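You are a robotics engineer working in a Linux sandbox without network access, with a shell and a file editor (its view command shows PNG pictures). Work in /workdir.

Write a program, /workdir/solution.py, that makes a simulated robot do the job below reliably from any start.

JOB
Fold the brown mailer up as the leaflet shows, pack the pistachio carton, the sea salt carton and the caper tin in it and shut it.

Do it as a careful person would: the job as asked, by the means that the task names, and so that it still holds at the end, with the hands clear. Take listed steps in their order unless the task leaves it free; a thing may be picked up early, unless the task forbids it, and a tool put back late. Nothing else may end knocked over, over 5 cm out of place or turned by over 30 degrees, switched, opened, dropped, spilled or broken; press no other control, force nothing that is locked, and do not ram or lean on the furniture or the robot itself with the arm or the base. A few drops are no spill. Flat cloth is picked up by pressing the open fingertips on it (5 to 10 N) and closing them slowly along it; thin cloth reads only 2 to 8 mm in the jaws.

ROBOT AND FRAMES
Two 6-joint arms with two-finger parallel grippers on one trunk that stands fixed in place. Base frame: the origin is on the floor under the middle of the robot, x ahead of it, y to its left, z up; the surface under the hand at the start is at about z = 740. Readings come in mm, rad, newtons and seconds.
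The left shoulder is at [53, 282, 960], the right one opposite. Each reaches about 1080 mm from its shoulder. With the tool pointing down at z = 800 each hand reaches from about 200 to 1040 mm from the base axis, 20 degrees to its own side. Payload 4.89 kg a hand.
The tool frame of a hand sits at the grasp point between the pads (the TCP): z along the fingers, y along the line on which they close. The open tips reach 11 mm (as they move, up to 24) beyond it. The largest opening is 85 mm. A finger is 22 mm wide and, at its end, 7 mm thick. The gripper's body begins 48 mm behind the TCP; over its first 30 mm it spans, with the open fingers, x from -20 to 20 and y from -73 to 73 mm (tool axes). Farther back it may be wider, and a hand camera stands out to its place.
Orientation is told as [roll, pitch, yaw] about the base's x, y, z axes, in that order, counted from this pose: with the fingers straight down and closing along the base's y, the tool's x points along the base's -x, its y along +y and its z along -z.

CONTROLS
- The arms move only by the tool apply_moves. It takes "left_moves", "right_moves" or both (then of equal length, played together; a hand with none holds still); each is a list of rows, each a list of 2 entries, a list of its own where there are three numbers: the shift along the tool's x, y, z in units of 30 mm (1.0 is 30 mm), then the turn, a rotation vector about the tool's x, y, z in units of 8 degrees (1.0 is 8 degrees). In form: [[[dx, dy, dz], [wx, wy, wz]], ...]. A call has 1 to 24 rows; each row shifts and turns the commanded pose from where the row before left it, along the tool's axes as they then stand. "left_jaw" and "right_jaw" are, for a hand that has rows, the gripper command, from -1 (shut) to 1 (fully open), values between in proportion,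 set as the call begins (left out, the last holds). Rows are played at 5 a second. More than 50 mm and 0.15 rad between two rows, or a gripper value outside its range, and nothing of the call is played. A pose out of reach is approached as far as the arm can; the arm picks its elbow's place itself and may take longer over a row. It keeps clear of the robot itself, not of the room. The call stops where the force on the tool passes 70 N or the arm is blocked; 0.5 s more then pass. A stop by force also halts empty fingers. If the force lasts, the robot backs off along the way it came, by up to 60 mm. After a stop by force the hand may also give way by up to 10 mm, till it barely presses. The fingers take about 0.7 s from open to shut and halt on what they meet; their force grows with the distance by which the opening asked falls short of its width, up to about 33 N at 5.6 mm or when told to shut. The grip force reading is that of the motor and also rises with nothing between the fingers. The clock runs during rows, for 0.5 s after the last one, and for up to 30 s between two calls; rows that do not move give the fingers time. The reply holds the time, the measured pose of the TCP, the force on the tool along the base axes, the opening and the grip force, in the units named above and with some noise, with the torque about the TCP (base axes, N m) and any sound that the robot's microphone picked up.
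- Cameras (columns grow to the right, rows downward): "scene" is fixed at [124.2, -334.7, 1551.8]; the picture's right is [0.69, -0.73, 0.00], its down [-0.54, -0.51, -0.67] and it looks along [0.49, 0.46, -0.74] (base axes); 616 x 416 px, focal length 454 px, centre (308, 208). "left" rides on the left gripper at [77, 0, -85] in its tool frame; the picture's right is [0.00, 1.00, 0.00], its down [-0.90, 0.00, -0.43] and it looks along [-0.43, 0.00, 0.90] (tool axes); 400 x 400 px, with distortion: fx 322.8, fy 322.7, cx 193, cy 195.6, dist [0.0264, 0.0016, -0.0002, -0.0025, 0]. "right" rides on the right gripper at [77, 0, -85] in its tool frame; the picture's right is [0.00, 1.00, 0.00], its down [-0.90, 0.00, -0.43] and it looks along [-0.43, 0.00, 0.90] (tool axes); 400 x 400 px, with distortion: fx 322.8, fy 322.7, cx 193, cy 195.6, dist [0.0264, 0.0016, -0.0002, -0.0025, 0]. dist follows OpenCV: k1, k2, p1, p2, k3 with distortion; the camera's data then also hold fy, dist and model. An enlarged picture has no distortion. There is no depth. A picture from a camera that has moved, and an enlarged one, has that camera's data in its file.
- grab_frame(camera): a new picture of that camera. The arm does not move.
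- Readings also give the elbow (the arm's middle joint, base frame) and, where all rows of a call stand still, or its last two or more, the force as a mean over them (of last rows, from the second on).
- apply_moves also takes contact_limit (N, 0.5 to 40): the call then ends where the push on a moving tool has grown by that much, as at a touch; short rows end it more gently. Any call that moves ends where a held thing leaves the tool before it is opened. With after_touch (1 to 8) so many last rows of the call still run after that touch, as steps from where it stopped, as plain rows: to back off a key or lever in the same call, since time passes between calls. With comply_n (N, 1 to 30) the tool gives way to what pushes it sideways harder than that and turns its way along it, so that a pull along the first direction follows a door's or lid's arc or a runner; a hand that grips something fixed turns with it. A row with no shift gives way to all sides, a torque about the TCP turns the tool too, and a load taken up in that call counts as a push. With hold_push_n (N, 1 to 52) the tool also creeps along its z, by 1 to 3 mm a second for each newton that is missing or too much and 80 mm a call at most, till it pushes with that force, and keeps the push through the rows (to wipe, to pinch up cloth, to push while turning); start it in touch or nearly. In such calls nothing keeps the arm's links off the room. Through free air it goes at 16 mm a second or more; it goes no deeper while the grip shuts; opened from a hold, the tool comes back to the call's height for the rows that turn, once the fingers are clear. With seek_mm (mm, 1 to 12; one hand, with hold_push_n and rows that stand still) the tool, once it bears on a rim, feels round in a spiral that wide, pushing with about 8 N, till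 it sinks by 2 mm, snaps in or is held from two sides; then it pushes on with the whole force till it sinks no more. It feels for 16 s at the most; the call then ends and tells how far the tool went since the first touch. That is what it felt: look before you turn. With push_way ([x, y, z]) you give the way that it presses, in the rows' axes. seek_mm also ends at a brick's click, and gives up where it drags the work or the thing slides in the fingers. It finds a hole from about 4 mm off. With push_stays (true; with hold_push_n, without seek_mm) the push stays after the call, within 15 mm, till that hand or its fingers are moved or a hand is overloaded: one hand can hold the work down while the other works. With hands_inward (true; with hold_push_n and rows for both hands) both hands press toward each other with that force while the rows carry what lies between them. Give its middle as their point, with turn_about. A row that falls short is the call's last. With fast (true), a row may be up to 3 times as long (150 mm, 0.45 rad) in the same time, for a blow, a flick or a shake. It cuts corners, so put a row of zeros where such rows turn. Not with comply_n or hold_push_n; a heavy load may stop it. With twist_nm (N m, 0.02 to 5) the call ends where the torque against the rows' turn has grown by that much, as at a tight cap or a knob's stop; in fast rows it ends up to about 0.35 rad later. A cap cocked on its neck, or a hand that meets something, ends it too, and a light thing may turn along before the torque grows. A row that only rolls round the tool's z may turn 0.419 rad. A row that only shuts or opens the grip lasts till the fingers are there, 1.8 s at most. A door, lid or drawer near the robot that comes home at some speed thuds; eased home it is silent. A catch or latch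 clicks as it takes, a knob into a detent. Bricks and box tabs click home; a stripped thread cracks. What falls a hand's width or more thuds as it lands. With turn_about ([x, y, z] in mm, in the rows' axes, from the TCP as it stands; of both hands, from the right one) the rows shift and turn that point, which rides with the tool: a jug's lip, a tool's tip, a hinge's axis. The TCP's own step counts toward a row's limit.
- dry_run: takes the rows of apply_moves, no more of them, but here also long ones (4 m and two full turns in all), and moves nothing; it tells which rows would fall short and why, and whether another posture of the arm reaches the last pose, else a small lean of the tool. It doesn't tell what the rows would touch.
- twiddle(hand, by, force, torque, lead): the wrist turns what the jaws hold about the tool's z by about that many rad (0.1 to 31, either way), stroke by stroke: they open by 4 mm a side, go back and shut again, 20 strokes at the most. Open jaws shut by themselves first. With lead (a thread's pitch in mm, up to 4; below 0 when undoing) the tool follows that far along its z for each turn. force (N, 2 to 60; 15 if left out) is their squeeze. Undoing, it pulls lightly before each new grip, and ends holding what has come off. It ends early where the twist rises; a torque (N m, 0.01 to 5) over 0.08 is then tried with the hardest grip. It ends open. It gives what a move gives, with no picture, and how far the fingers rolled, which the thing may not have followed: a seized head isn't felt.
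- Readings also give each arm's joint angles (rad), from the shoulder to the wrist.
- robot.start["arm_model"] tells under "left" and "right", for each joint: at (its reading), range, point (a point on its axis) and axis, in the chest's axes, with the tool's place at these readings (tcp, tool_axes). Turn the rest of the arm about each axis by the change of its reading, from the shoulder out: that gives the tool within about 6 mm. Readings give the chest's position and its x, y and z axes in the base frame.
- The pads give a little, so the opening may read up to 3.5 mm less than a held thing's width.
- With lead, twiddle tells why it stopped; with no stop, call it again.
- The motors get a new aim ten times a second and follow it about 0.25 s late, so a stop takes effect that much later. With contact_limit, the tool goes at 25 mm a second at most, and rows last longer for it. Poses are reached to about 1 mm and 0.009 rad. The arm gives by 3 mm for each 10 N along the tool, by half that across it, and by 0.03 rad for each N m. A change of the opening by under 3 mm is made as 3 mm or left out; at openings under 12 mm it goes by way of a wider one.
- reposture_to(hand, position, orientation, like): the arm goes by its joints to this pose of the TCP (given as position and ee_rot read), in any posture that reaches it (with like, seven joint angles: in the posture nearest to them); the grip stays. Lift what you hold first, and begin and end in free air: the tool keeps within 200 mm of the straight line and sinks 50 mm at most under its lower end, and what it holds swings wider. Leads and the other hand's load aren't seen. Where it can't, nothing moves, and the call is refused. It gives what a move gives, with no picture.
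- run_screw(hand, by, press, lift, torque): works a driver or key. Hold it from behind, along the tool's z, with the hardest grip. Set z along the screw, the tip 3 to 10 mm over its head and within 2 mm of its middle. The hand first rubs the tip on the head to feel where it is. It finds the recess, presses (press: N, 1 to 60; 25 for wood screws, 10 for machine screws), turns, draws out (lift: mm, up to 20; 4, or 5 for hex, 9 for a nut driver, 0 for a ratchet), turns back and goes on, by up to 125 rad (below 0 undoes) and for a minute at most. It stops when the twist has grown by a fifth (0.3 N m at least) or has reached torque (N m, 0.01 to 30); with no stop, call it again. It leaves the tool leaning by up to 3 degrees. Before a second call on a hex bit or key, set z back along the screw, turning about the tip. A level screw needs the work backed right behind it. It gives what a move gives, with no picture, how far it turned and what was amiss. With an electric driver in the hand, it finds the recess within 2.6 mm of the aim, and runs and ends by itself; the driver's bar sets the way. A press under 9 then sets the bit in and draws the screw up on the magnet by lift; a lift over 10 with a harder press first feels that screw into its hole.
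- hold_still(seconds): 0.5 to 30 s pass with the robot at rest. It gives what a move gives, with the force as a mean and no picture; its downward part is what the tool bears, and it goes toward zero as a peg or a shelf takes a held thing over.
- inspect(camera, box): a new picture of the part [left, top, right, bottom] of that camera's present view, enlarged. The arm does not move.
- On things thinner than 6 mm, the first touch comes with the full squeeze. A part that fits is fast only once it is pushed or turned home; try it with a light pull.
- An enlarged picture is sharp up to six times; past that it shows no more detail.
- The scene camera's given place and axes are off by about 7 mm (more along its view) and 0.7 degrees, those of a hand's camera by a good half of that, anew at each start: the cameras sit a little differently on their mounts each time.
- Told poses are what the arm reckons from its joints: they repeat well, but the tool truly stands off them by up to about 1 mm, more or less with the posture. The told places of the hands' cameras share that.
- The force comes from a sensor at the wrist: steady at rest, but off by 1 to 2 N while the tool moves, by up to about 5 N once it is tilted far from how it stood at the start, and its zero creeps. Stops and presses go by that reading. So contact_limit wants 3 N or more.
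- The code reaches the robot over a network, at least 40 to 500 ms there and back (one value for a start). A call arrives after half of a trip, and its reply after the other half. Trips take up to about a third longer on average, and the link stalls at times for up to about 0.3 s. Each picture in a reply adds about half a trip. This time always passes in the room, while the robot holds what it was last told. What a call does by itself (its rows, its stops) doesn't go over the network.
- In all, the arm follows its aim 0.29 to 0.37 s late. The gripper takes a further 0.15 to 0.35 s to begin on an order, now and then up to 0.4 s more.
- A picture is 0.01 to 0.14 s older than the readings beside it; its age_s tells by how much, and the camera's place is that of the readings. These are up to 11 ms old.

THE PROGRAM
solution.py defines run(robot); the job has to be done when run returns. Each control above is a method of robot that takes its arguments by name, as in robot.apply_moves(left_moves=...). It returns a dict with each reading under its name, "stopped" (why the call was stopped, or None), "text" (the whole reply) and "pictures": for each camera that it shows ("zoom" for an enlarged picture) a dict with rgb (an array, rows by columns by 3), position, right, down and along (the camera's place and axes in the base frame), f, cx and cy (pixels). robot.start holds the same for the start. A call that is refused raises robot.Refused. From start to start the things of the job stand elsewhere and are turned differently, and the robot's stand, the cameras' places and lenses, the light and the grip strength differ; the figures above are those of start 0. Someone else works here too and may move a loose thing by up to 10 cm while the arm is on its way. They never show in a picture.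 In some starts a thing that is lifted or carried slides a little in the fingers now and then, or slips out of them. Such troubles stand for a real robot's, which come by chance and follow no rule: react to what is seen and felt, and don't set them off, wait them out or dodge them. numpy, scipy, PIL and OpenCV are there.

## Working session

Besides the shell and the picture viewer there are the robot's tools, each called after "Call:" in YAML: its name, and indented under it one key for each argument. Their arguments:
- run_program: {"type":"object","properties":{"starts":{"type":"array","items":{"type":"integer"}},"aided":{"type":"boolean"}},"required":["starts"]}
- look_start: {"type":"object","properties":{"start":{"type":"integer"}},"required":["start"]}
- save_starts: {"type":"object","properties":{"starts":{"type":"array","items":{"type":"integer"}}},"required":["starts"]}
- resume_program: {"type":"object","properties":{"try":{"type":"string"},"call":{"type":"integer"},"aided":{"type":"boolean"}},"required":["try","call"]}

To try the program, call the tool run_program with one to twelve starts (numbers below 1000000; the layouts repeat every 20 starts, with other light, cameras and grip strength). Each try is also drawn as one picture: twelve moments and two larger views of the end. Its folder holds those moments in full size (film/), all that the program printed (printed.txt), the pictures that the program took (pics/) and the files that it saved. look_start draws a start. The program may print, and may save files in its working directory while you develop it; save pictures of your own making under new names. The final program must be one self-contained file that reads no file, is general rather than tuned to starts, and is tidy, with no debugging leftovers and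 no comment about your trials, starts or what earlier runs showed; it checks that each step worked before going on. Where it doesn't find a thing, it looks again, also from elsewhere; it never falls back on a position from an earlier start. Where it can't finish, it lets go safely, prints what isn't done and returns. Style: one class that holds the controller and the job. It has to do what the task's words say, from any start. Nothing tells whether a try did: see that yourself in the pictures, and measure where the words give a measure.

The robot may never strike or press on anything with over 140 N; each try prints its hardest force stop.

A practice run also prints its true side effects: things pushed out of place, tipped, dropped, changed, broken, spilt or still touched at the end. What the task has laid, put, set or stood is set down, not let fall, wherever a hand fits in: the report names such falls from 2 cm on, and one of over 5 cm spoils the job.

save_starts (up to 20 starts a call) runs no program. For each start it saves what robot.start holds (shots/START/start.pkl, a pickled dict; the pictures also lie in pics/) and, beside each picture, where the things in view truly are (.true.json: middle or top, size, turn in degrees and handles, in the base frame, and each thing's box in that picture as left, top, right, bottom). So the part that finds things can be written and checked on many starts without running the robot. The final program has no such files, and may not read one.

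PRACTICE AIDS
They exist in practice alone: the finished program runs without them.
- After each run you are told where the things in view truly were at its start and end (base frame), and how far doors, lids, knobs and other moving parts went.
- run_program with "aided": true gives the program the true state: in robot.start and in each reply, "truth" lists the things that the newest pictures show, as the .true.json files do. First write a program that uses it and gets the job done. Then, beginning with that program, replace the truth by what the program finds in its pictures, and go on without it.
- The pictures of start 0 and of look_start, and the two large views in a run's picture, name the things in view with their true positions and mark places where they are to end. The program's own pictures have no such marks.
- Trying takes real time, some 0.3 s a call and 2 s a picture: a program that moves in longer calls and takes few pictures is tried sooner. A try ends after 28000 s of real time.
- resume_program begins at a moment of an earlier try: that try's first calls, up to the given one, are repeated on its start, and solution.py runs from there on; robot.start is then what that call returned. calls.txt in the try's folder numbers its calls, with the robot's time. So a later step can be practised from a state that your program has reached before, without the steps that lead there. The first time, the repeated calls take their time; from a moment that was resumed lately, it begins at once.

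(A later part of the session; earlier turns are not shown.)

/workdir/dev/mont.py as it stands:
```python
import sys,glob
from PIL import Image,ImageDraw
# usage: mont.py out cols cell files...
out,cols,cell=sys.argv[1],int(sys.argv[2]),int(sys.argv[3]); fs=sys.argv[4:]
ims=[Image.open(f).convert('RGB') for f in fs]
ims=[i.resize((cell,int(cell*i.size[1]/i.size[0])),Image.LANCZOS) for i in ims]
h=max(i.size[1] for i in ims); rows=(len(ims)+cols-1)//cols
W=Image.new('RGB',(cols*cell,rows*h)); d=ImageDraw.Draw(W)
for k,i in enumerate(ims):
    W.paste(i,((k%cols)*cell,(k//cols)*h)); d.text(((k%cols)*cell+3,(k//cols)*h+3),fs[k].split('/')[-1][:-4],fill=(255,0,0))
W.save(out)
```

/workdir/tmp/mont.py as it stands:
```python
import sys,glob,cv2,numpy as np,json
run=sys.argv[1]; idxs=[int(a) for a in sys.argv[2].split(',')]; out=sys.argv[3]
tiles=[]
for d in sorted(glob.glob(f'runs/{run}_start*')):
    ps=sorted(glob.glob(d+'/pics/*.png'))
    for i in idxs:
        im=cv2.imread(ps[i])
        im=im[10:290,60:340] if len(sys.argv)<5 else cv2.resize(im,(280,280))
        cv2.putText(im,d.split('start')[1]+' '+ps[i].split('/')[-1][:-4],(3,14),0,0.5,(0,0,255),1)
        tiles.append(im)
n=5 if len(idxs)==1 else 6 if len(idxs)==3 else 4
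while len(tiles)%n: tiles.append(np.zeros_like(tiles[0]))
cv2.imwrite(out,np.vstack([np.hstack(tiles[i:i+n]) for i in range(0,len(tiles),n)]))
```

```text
truly, at the end (base frame, mm): brown mailer middle [518.0, 205.0, 741.0], turned -91.0 degrees; brown mailer left wall top middle [521.0, 305.0, 809.0], turned to 91.9 degrees (shut 90.0, open 0.0); brown mailer right wall top middle [516.0, 105.0, 810.0], turned to 90.2 degrees (shut 90.0, open 0.0); brown mailer left outer wall middle [521.0, 309.0, 776.0], turned to 89.6 degrees (shut 90.0, open 0.0); brown mailer left lid wing middle [521.0, 297.0, 782.0], turned to 90.7 degrees (shut 90.0, open 0.0); brown mailer right outer wall middle [516.0, 102.0, 776.0], turned to 89.6 degrees (shut 90.0, open 0.0); brown mailer right lid wing middle [517.0, 114.0, 782.0], turned to 92.0 degrees (shut 90.0, open 0.0); brown mailer left inner wall middle [520.0, 301.0, 776.0], turned to 87.5 degrees (shut 90.0, open 0.0); brown mailer right inner wall middle [516.0, 109.0, 776.0], turned to 89.2 degrees (shut 90.0, open 0.0); brown mailer lid middle [519.0, 205.0, 807.0], turned to 91.0 degrees (shut 90.0, open 0.0); brown mailer front wall middle [454.0, 206.0, 775.0], turned to 89.2 degrees (shut 90.0, open 0.0); brown mailer tuck flap middle [457.0, 206.0, 774.0], turned to 88.6 degrees (shut 90.0, open 0.0); brown mailer back wall middle [582.0, 204.0, 776.0], turned to 91.1 degrees (shut 90.0, open 0.0); red parts board middle [581.0, -251.0, 744.0], turned -41.0 degrees
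truly, parts that move: brown mailer back wall turns from 90 (shut) to 0 (open) degrees: -0 at the start, -0 to 153.8 on the way, 91.1 at the end; brown mailer lid turns from 90 (shut) to 0 (open) degrees: -0 at the start, -4.2 to 91 on the way, 91 at the end; brown mailer right back ear turns from 90 (shut) to 0 (open) degrees: 0 at the start, -51.5 to 163.6 on the way, 89.6 at the end; brown mailer left back ear turns from 90 (shut) to 0 (open) degrees: 0 at the start, -51.5 to 165.4 on the way, 89.6 at the end; brown mailer right lid wing turns from 90 (shut) to 0 (open) degrees: 0 at the start, 0 to 169.5 on the way, 92 at the end; brown mailer left lid wing turns from 90 (shut) to 0 (open) degrees: 0 at the start, 0 to 166.2 on the way, 90.7 at the end; brown mailer right outer wall turns from 90 (shut) to 0 (open) degrees: 0 at the start, 0 to 90.5 on the way, 89.6 at the end; brown mailer left outer wall turns from 90 (shut) to 0 (open) degrees: 0 at the start, 0 to 91 on the way, 89.6 at the end
The mailer is folded, packed and shut.

start 116: the program ran to its end; ended at 918 s after 422 calls; force stops 0; side effects: none; picture: runs/037_start116/film.png
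truly, at the start (base frame, mm): brown mailer middle [429.0, 128.0, 741.0], turned -86.0 degrees; pistachio carton middle [285.0, -318.0, 759.0], turned -84.0 degrees; brown mailer inside top [433.0, 129.0, 743.0], turned -86.0 degrees; sea salt carton middle [364.0, -305.0, 758.0], turned -81.0 degrees; caper tin middle [448.0, -292.0, 758.0], turned -81.0 degrees; brown mailer back wall middle [527.0, 135.0, 741.0], turned to -0.0 degrees (shut 90.0, open 0.0); brown mailer lid middle [623.0, 142.0, 741.0], turned to 0.0 degrees (shut 90.0, open 0.0); brown mailer right back ear middle [535.0, 7.0, 741.0], turned to 0.0 degrees (shut 90.0, open 0.0); brown mailer right lid wing middle [632.0, 25.0, 741.0], turned to 0.0 degrees (shut 90.0, open 0.0); brown mailer left back ear middle [517.0, 263.0, 741.0], turned to 0.0 degrees (shut 90.0, open 0.0); brown mailer left lid wing middle [616.0, 259.0, 741.0], turned to 0.0 degrees (shut 90.0, open 0.0); brown mailer right outer wall middle [439.0, -9.0, 741.0], turned to 0.0 degrees (shut 90.0, open 0.0); brown mailer tuck flap middle [716.0, 148.0, 741.0], turned to -0.0 degrees (shut 90.0, open 0.0); red parts board middle [364.0, -305.0, 744.0], turned -81.0 degrees; brown mailer right wall top middle [441.0, -46.0, 741.0], turned to 0.0 degrees (shut 90.0, open 0.0); brown mailer left outer wall middle [420.0, 266.0, 741.0], turned to 0.0 degrees (shut 90.0, open 0.0)
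truly, at the end (base frame, mm): brown mailer middle [520.0, 205.0, 741.0], turned -91.0 degrees; brown mailer left wall top middle [521.0, 305.0, 809.0], turned to 91.9 degrees (shut 90.0, open 0.0); brown mailer right wall top middle [519.0, 104.0, 810.0], turned to 89.0 degrees (shut 90.0, open 0.0); brown mailer left outer wall middle [521.0, 308.0, 776.0], turned to 89.6 degrees (shut 90.0, open 0.0); brown mailer right outer wall middle [519.0, 101.0, 776.0], turned to 89.6 degrees (shut 90.0, open 0.0); brown mailer left lid wing middle [521.0, 295.0, 782.0], turned to 93.2 degrees (shut 90.0, open 0.0); brown mailer right lid wing middle [519.0, 116.0, 782.0], turned to 96.9 degrees (shut 90.0, open 0.0); brown mailer right inner wall middle [519.0, 108.0, 776.0], turned to 90.4 degrees (shut 90.0, open 0.0); brown mailer left inner wall middle [521.0, 301.0, 776.0], turned to 87.5 degrees (shut 90.0, open 0.0); brown mailer lid middle [520.0, 205.0, 807.0], turned to 91.0 degrees (shut 90.0, open 0.0); brown mailer front wall middle [455.0, 205.0, 775.0], turned to 89.2 degrees (shut 90.0, open 0.0); brown mailer tuck flap middle [458.0, 205.0, 774.0], turned to 88.6 degrees (shut 90.0, open 0.0); brown mailer back wall middle [583.0, 204.0, 776.0], turned to 91.1 degrees (shut 90.0, open 0.0); red parts board middle [364.0, -305.0, 744.0], turned -81.0 degrees; mailer leaflet middle [858.0, 77.0, 873.0], turned -98.0 degrees
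truly, parts that move: brown mailer back wall turns from 90 (shut) to 0 (open) degrees: -0 at the start, -0 to 154.1 on the way, 91.1 at the end; brown mailer lid turns from 90 (shut) to 0 (open) degrees: 0 at the start, -4.8 to 91 on the way, 91 at the end; brown mailer right back ear turns from 90 (shut) to 0 (open) degrees: 0 at the start, -52.3 to 162.7 on the way, 89.6 at the end; brown mailer right lid wing turns from 90 (shut) to 0 (open) degrees: 0 at the start, 0 to 170.9 on the way, 96.9 at the end; brown mailer left back ear turns from 90 (shut) to 0 (open) degrees: 0 at the start, -52.3 to 163.9 on the way, 89.6 at the end; brown mailer left lid wing turns from 90 (shut) to 0 (open) degrees: 0 at the start, 0 to 169.5 on the way, 93.2 at the end; brown mailer right outer wall turns from 90 (shut) to 0 (open) degrees: 0 at the start, 0 to 90.6 on the way, 89.6 at the end; brown mailer tuck flap turns from 90 (shut) to 0 (open) degrees: -0 at the start, -0 to 108.6 on the way, 88.6 at the end
The mailer is folded, packed and shut.

start 117: the program ran to its end; ended at 834 s after 400 calls; force stops 0; side effects: none; picture: runs/037_start117/film.png
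truly, at the start (base frame, mm): brown mailer middle [464.0, 216.0, 741.0], turned -101.0 degrees; pistachio carton middle [553.0, -169.0, 759.0], turned 116.0 degrees; brown mailer inside top [468.0, 215.0, 743.0], turned -101.0 degrees; sea salt carton middle [483.0, -208.0, 758.0], turned 119.0 degrees; caper tin middle [409.0, -249.0, 758.0], turned 119.0 degrees; brown mailer back wall middle [560.0, 196.0, 741.0], turned to -0.0 degrees (shut 90.0, open 0.0); brown mailer right back ear middle [533.0, 70.0, 741.0], turned to 0.0 degrees (shut 90.0, open 0.0); brown mailer lid middle [654.0, 177.0, 741.0], turned to 0.0 degrees (shut 90.0, open 0.0); brown mailer left back ear middle [584.0, 323.0, 741.0], turned to 0.0 degrees (shut 90.0, open 0.0); brown mailer right outer wall middle [436.0, 81.0, 741.0], turned to 0.0 degrees (shut 90.0, open 0.0); brown mailer left outer wall middle [491.0, 351.0, 741.0], turned to 0.0 degrees (shut 90.0, open 0.0); brown mailer front wall middle [368.0, 235.0, 741.0], turned to 0.0 degrees (shut 90.0, open 0.0); brown mailer right lid wing middle [632.0, 62.0, 741.0], turned to 0.0 degrees (shut 90.0, open 0.0); brown mailer right wall top middle [429.0, 44.0, 741.0], turned to 0.0 degrees (shut 90.0, open 0.0); brown mailer left lid wing middle [678.0, 292.0, 741.0], turned to 0.0 degrees (shut 90.0, open 0.0); brown mailer left wall top middle [498.0, 387.0, 741.0], turned to 0.0 degrees (shut 90.0, open 0.0)
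truly, at the end (base frame, mm): brown mailer middle [514.0, 205.0, 741.0], turned -89.0 degrees; brown mailer right wall top middle [515.0, 105.0, 810.0], turned to 89.6 degrees (shut 90.0, open 0.0); brown mailer left wall top middle [512.0, 305.0, 809.0], turned to 93.6 degrees (shut 90.0, open 0.0); brown mailer right outer wall middle [515.0, 102.0, 776.0], turned to 89.6 degrees (shut 90.0, open 0.0); brown mailer left outer wall middle [512.0, 309.0, 776.0], turned to 89.6 degrees (shut 90.0, open 0.0); brown mailer right lid wing middle [516.0, 114.0, 782.0], turned to 91.2 degrees (shut 90.0, open 0.0); brown mailer left lid wing middle [512.0, 296.0, 782.0], turned to 92.7 degrees (shut 90.0, open 0.0); brown mailer right inner wall middle [515.0, 109.0, 776.0], turned to 89.8 degrees (shut 90.0, open 0.0); brown mailer left inner wall middle [512.0, 301.0, 776.0], turned to 85.8 degrees (shut 90.0, open 0.0); brown mailer lid middle [514.0, 205.0, 807.0], turned to 91.0 degrees (shut 90.0, open 0.0); red parts board middle [483.0, -208.0, 744.0], turned 119.0 degrees; brown mailer front wall middle [449.0, 204.0, 775.0], turned to 89.2 degrees (shut 90.0, open 0.0); brown mailer tuck flap middle [452.0, 204.0, 774.0], turned to 88.6 degrees (shut 90.0, open 0.0); brown mailer back wall middle [577.0, 206.0, 776.0], turned to 91.1 degrees (shut 90.0, open 0.0)
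truly, parts that move: brown mailer back wall turns from 90 (shut) to 0 (open) degrees: -0 at the start, -0 to 154.1 on the way, 91.1 at the end; brown mailer right back ear turns from 90 (shut) to 0 (open) degrees: 0 at the start, -52.3 to 163 on the way, 89.6 at the end; brown mailer lid turns from 90 (shut) to 0 (open) degrees: 0 at the start, -4.8 to 91 on the way, 91 at the end; brown mailer left back ear turns from 90 (shut) to 0 (open) degrees: 0 at the start, -52.3 to 163.1 on the way, 89.6 at the end; brown mailer right outer wall turns from 90 (shut) to 0 (open) degrees: 0 at the start, 0 to 90.5 on the way, 89.6 at the end; brown mailer left outer wall turns from 90 (shut) to 0 (open) degrees: 0 at the start, 0 to 90.5 on the way, 89.6 at the end; brown mailer front wall turns from 90 (shut) to 0 (open) degrees: 0 at the start, 0 to 154.9 on the way, 89.2 at the end; brown mailer right lid wing turns from 90 (shut) to 0 (open) degrees: 0 at the start, 0 to 166.6 on the way, 91.2 at the end
The mailer is folded, packed and shut.

start 118: the program ran to its end; ended at 908 s after 423 calls; force stops 0; side effects: none; picture: runs/037_start118/film.png
truly, at the start (base frame, mm): brown mailer middle [423.0, 251.0, 741.0], turned -136.0 degrees; pistachio carton middle [422.0, -182.0, 759.0], turned 22.0 degrees; brown mailer inside top [426.0, 248.0, 743.0], turned -136.0 degrees; sea salt carton middle [388.0, -110.0, 758.0], turned 25.0 degrees; caper tin middle [352.0, -33.0, 758.0], turned 25.0 degrees; brown mailer left back ear middle [583.0, 269.0, 741.0], turned to 0.0 degrees (shut 90.0, open 0.0); brown mailer left wall top middle [550.0, 371.0, 741.0], turned to 0.0 degrees (shut 90.0, open 0.0); brown mailer left inner wall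 middle [577.0, 397.0, 741.0], turned to 0.0 degrees (shut 90.0, open 0.0); mailer leaflet middle [858.0, 270.0, 873.0], turned -98.0 degrees; brown mailer left outer wall middle [523.0, 345.0, 741.0], turned to 0.0 degrees (shut 90.0, open 0.0); brown mailer left lid wing middle [643.0, 190.0, 741.0], turned to 0.0 degrees (shut 90.0, open 0.0); brown mailer back wall middle [491.0, 180.0, 741.0], turned to -0.0 degrees (shut 90.0, open 0.0); brown mailer left front ear middle [450.0, 409.0, 741.0], turned to -0.0 degrees (shut 90.0, open 0.0); brown mailer tuck flap middle [621.0, 43.0, 741.0], turned to -0.0 degrees (shut 90.0, open 0.0); red parts board middle [388.0, -110.0, 744.0], turned 25.0 degrees; brown mailer right lid wing middle [473.0, 28.0, 741.0], turned to 0.0 degrees (shut 90.0, open 0.0)
truly, at the end (base frame, mm): brown mailer middle [514.0, 202.0, 741.0], turned -90.0 degrees; brown mailer right wall top middle [515.0, 102.0, 809.0], turned to 90.5 degrees (shut 90.0, open 0.0); brown mailer left wall top middle [513.0, 302.0, 810.0], turned to 88.9 degrees (shut 90.0, open 0.0); brown mailer right outer wall middle [515.0, 99.0, 776.0], turned to 89.6 degrees (shut 90.0, open 0.0); brown mailer right lid wing middle [515.0, 111.0, 782.0], turned to 91.9 degrees (shut 90.0, open 0.0); brown mailer left outer wall middle [513.0, 306.0, 776.0], turned to 89.6 degrees (shut 90.0, open 0.0); brown mailer left lid wing middle [514.0, 293.0, 782.0], turned to 91.9 degrees (shut 90.0, open 0.0); brown mailer right inner wall middle [515.0, 106.0, 776.0], turned to 88.9 degrees (shut 90.0, open 0.0); brown mailer left inner wall middle [513.0, 298.0, 776.0], turned to 90.5 degrees (shut 90.0, open 0.0); red parts board middle [388.0, -110.0, 744.0],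 turned 25.0 degrees; brown mailer lid middle [514.0, 202.0, 807.0], turned to 91.0 degrees (shut 90.0, open 0.0); brown mailer front wall middle [450.0, 202.0, 775.0], turned to 89.2 degrees (shut 90.0, open 0.0); brown mailer tuck flap middle [453.0, 202.0, 774.0], turned to 88.6 degrees (shut 90.0, open 0.0); brown mailer back wall middle [577.0, 203.0, 776.0], turned to 91.1 degrees (shut 90.0, open 0.0)
truly, parts that move: brown mailer left back ear turns from 90 (shut) to 0 (open) degrees: 0 at the start, -50 to 163.4 on the way, 89.6 at the end; brown mailer left wall top turns from 90 (shut) to 0 (open) degrees: 0 at the start, -0.4 to 99.7 on the way, 88.9 at the end; brown mailer left inner wall turns from 90 (shut) to 0 (open) degrees: 0 at the start, 0 to 109.3 on the way, 90.5 at the end; brown mailer left outer wall turns from 90 (shut) to 0 (open) degrees: 0 at the start, 0 to 90.5 on the way, 89.6 at the end; brown mailer left lid wing turns from 90 (shut) to 0 (open) degrees: 0 at the start, 0 to 167.1 on the way, 91.9 at the end; brown mailer back wall turns from 90 (shut) to 0 (open) degrees: -0 at the start, -0 to 153.4 on the way, 91.1 at the end; brown mailer left front ear turns from 90 (shut) to 0 (open) degrees: -0 at the start, -58.6 to 164.2 on the way, 89.6 at the end; brown mailer tuck flap turns from 90 (shut) to 0 (open) degrees: -0 at the start, -0 to 111.3 on the way, 88.6 at the end
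The mailer is folded, packed and shut.

start 119: the program ran to its end; ended at 872 s after 419 calls; force stops 0; side effects: none; picture: runs/037_start119/film.png
truly, at the start (base frame, mm): brown mailer middle [383.0, 235.0, 741.0], turned -68.0 degrees; pistachio carton middle [442.0, -154.0, 759.0], turned -154.0 degrees; brown mailer inside top [387.0, 236.0, 743.0], turned -68.0 degrees; sea salt carton middle [482.0, -224.0, 758.0], turned -151.0 degrees; caper tin middle [523.0, -298.0, 758.0], turned -151.0 degrees; brown mailer lid middle [563.0, 309.0, 741.0], turned to 0.0 degrees (shut 90.0, open 0.0); brown mailer back wall middle [474.0, 272.0, 741.0], turned to -0.0 degrees (shut 90.0, open 0.0); brown mailer right lid wing middle [608.0, 201.0, 741.0], turned to 0.0 degrees (shut 90.0, open 0.0); brown mailer right back ear middle [521.0, 153.0, 741.0], turned to 0.0 degrees (shut 90.0, open 0.0); brown mailer tuck flap middle [648.0, 344.0, 741.0], turned to -0.0 degrees (shut 90.0, open 0.0); brown mailer left lid wing middle [519.0, 418.0, 741.0], turned to 0.0 degrees (shut 90.0, open 0.0); brown mailer left back ear middle [423.0, 391.0, 741.0], turned to 0.0 degrees (shut 90.0, open 0.0); mailer leaflet middle [842.0, 278.0, 873.0], turned -92.0 degrees; brown mailer right outer wall middle [435.0, 108.0, 741.0], turned to 0.0 degrees (shut 90.0, open 0.0); red parts board middle [482.0, -224.0, 744.0], turned -151.0 degrees; brown mailer right wall top middle [450.0, 73.0, 741.0], turned to 0.0 degrees (shut 90.0, open 0.0)
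truly, at the end (base frame, mm): brown mailer left wall top middle [519.0, 303.0, 809.0], turned to 92.9 degrees (shut 90.0, open 0.0); brown mailer right wall top middle [517.0, 102.0, 809.0], turned to 90.7 degrees (shut 90.0, open 0.0); brown mailer left outer wall middle [519.0, 306.0, 776.0], turned to 89.6 degrees (shut 90.0, open 0.0); brown mailer left lid wing middle [519.0, 294.0, 782.0], turned to 90.7 degrees (shut 90.0, open 0.0); brown mailer right outer wall middle [517.0, 99.0, 776.0], turned to 89.6 degrees (shut 90.0, open 0.0); brown mailer right lid wing middle [517.0, 111.0, 782.0], turned to 90.4 degrees (shut 90.0, open 0.0); brown mailer left inner wall middle [519.0, 299.0, 776.0], turned to 86.5 degrees (shut 90.0, open 0.0); brown mailer right inner wall middle [517.0, 106.0, 776.0], turned to 88.7 degrees (shut 90.0, open 0.0); brown mailer lid middle [518.0, 202.0, 807.0], turned to 91.0 degrees (shut 90.0, open 0.0); red parts board middle [482.0, -224.0, 744.0], turned -151.0 degrees; brown mailer front wall middle [453.0, 203.0, 775.0], turned to 89.2 degrees (shut 90.0, open 0.0); brown mailer tuck flap middle [456.0, 203.0, 774.0], turned to 88.6 degrees (shut 90.0, open 0.0); brown mailer back wall middle [581.0, 202.0, 776.0], turned to 91.1 degrees (shut 90.0, open 0.0); mailer leaflet middle [842.0, 278.0, 873.0], turned -92.0 degrees
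truly, parts that move: brown mailer lid turns from 90 (shut) to 0 (open) degrees: 0 at the start, -4.3 to 91.2 on the way, 91 at the end; brown mailer back wall turns from 90 (shut) to 0 (open) degrees: -0 at the start, -0 to 153.8 on the way, 91.1 at the end; brown mailer right lid wing turns from 90 (shut) to 0 (open) degrees: 0 at the start, 0 to 166 on the way, 90.4 at the end; brown mailer right back ear turns from 90 (shut) to 0 (open) degrees: 0 at the start, -51.4 to 164 on the way, 89.6 at the end; brown mailer tuck flap turns from 90 (shut) to 0 (open) degrees: -0 at the start, -0 to 109.7 on the way, 88.6 at the end; brown mailer left lid wing turns from 90 (shut) to 0 (open) degrees: 0 at the start, 0 to 166.7 on the way, 90.7 at the end; brown mailer left back ear turns from 90 (shut) to 0 (open) degrees: 0 at the start, -51.4 to 163.6 on the way, 89.6 at the end; brown mailer right outer wall turns from 90 (shut) to 0 (open) degrees: 0 at the start, 0 to 90.4 on the way, 89.6 at the end
The mailer is folded, packed and shut.
```

```bash
cd /workdir && python3 tmp/mont.py 037 -8,-4 tmp/m037.png && python3 - <<'EOF'
import cv2,numpy as np
rows=[]
for s,names in ((102,['325_right','333_left','334_right','337_right']),(115,['283_right','292_left','293_right','295_right'])):
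    r=[]
    for n in names:
        im=cv2.resize(cv2.imread(f'runs/036_start{s}/pics/{n}.png'),(320,320))
        cv2.putText(im,f'{s} {n}',(3,14),0,0.5,(0,0,255),1); r.append(im)
    rows.append(np.hstack(r))
cv2.imwrite('tmp/slips.png',np.vstack(rows))
EOF
```

```text
(no output)
```

View /workdir/tmp/m037.png

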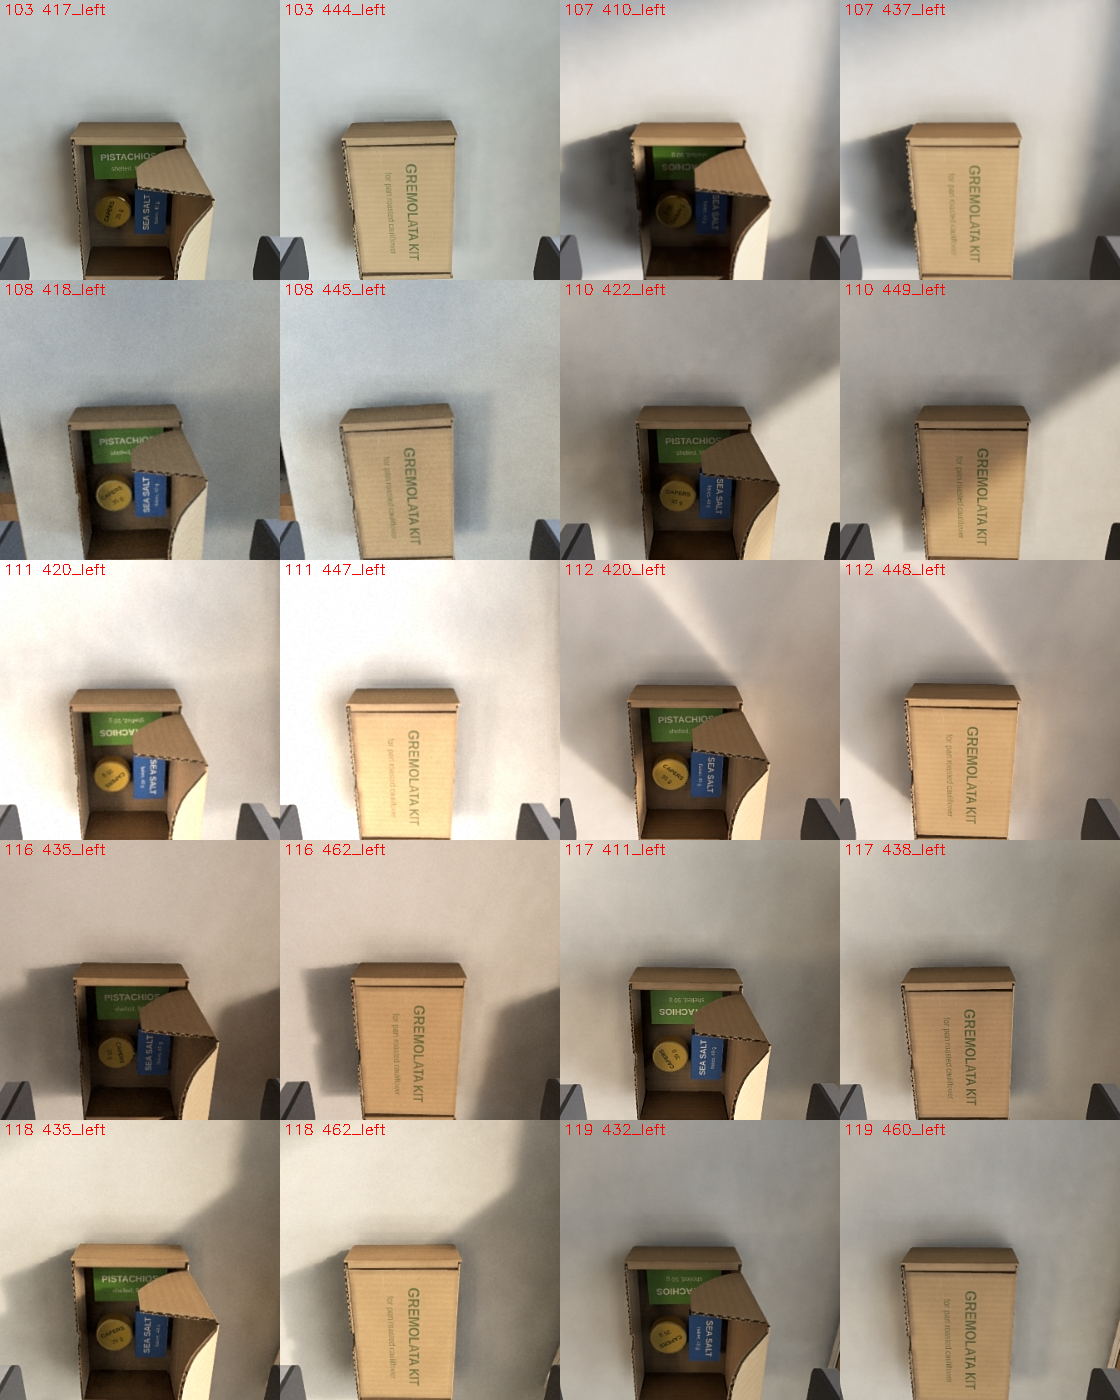

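View /workdir/tmp/slips.png

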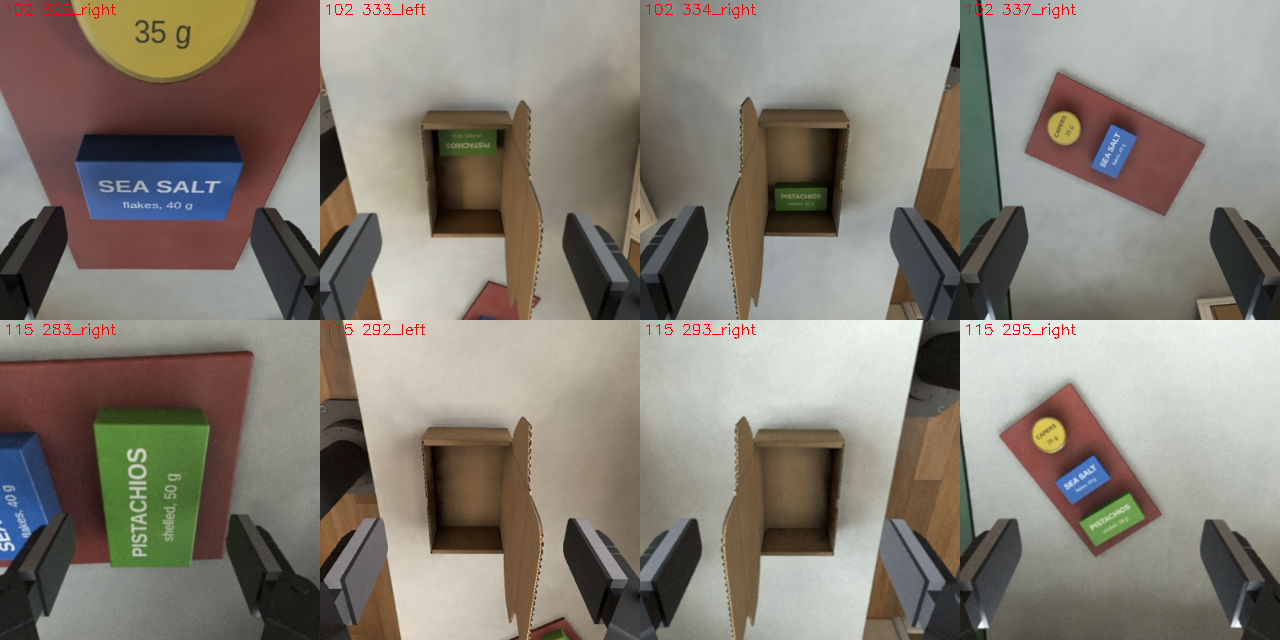

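```bash
cd /workdir && cmp solution.py runs/037_start119/solution.py && cmp solution.py runs/036_start100/solution.py && echo same; grep -n -E "truth|open\(|imwrite|pickle|\.save\(" solution.py; cat runs/037_start*/printed.txt | sort | uniq -c; python3 -m py_compile solution.py && echo ok
```

```text
same
     10 The mailer is folded, packed and shut.
ok
```

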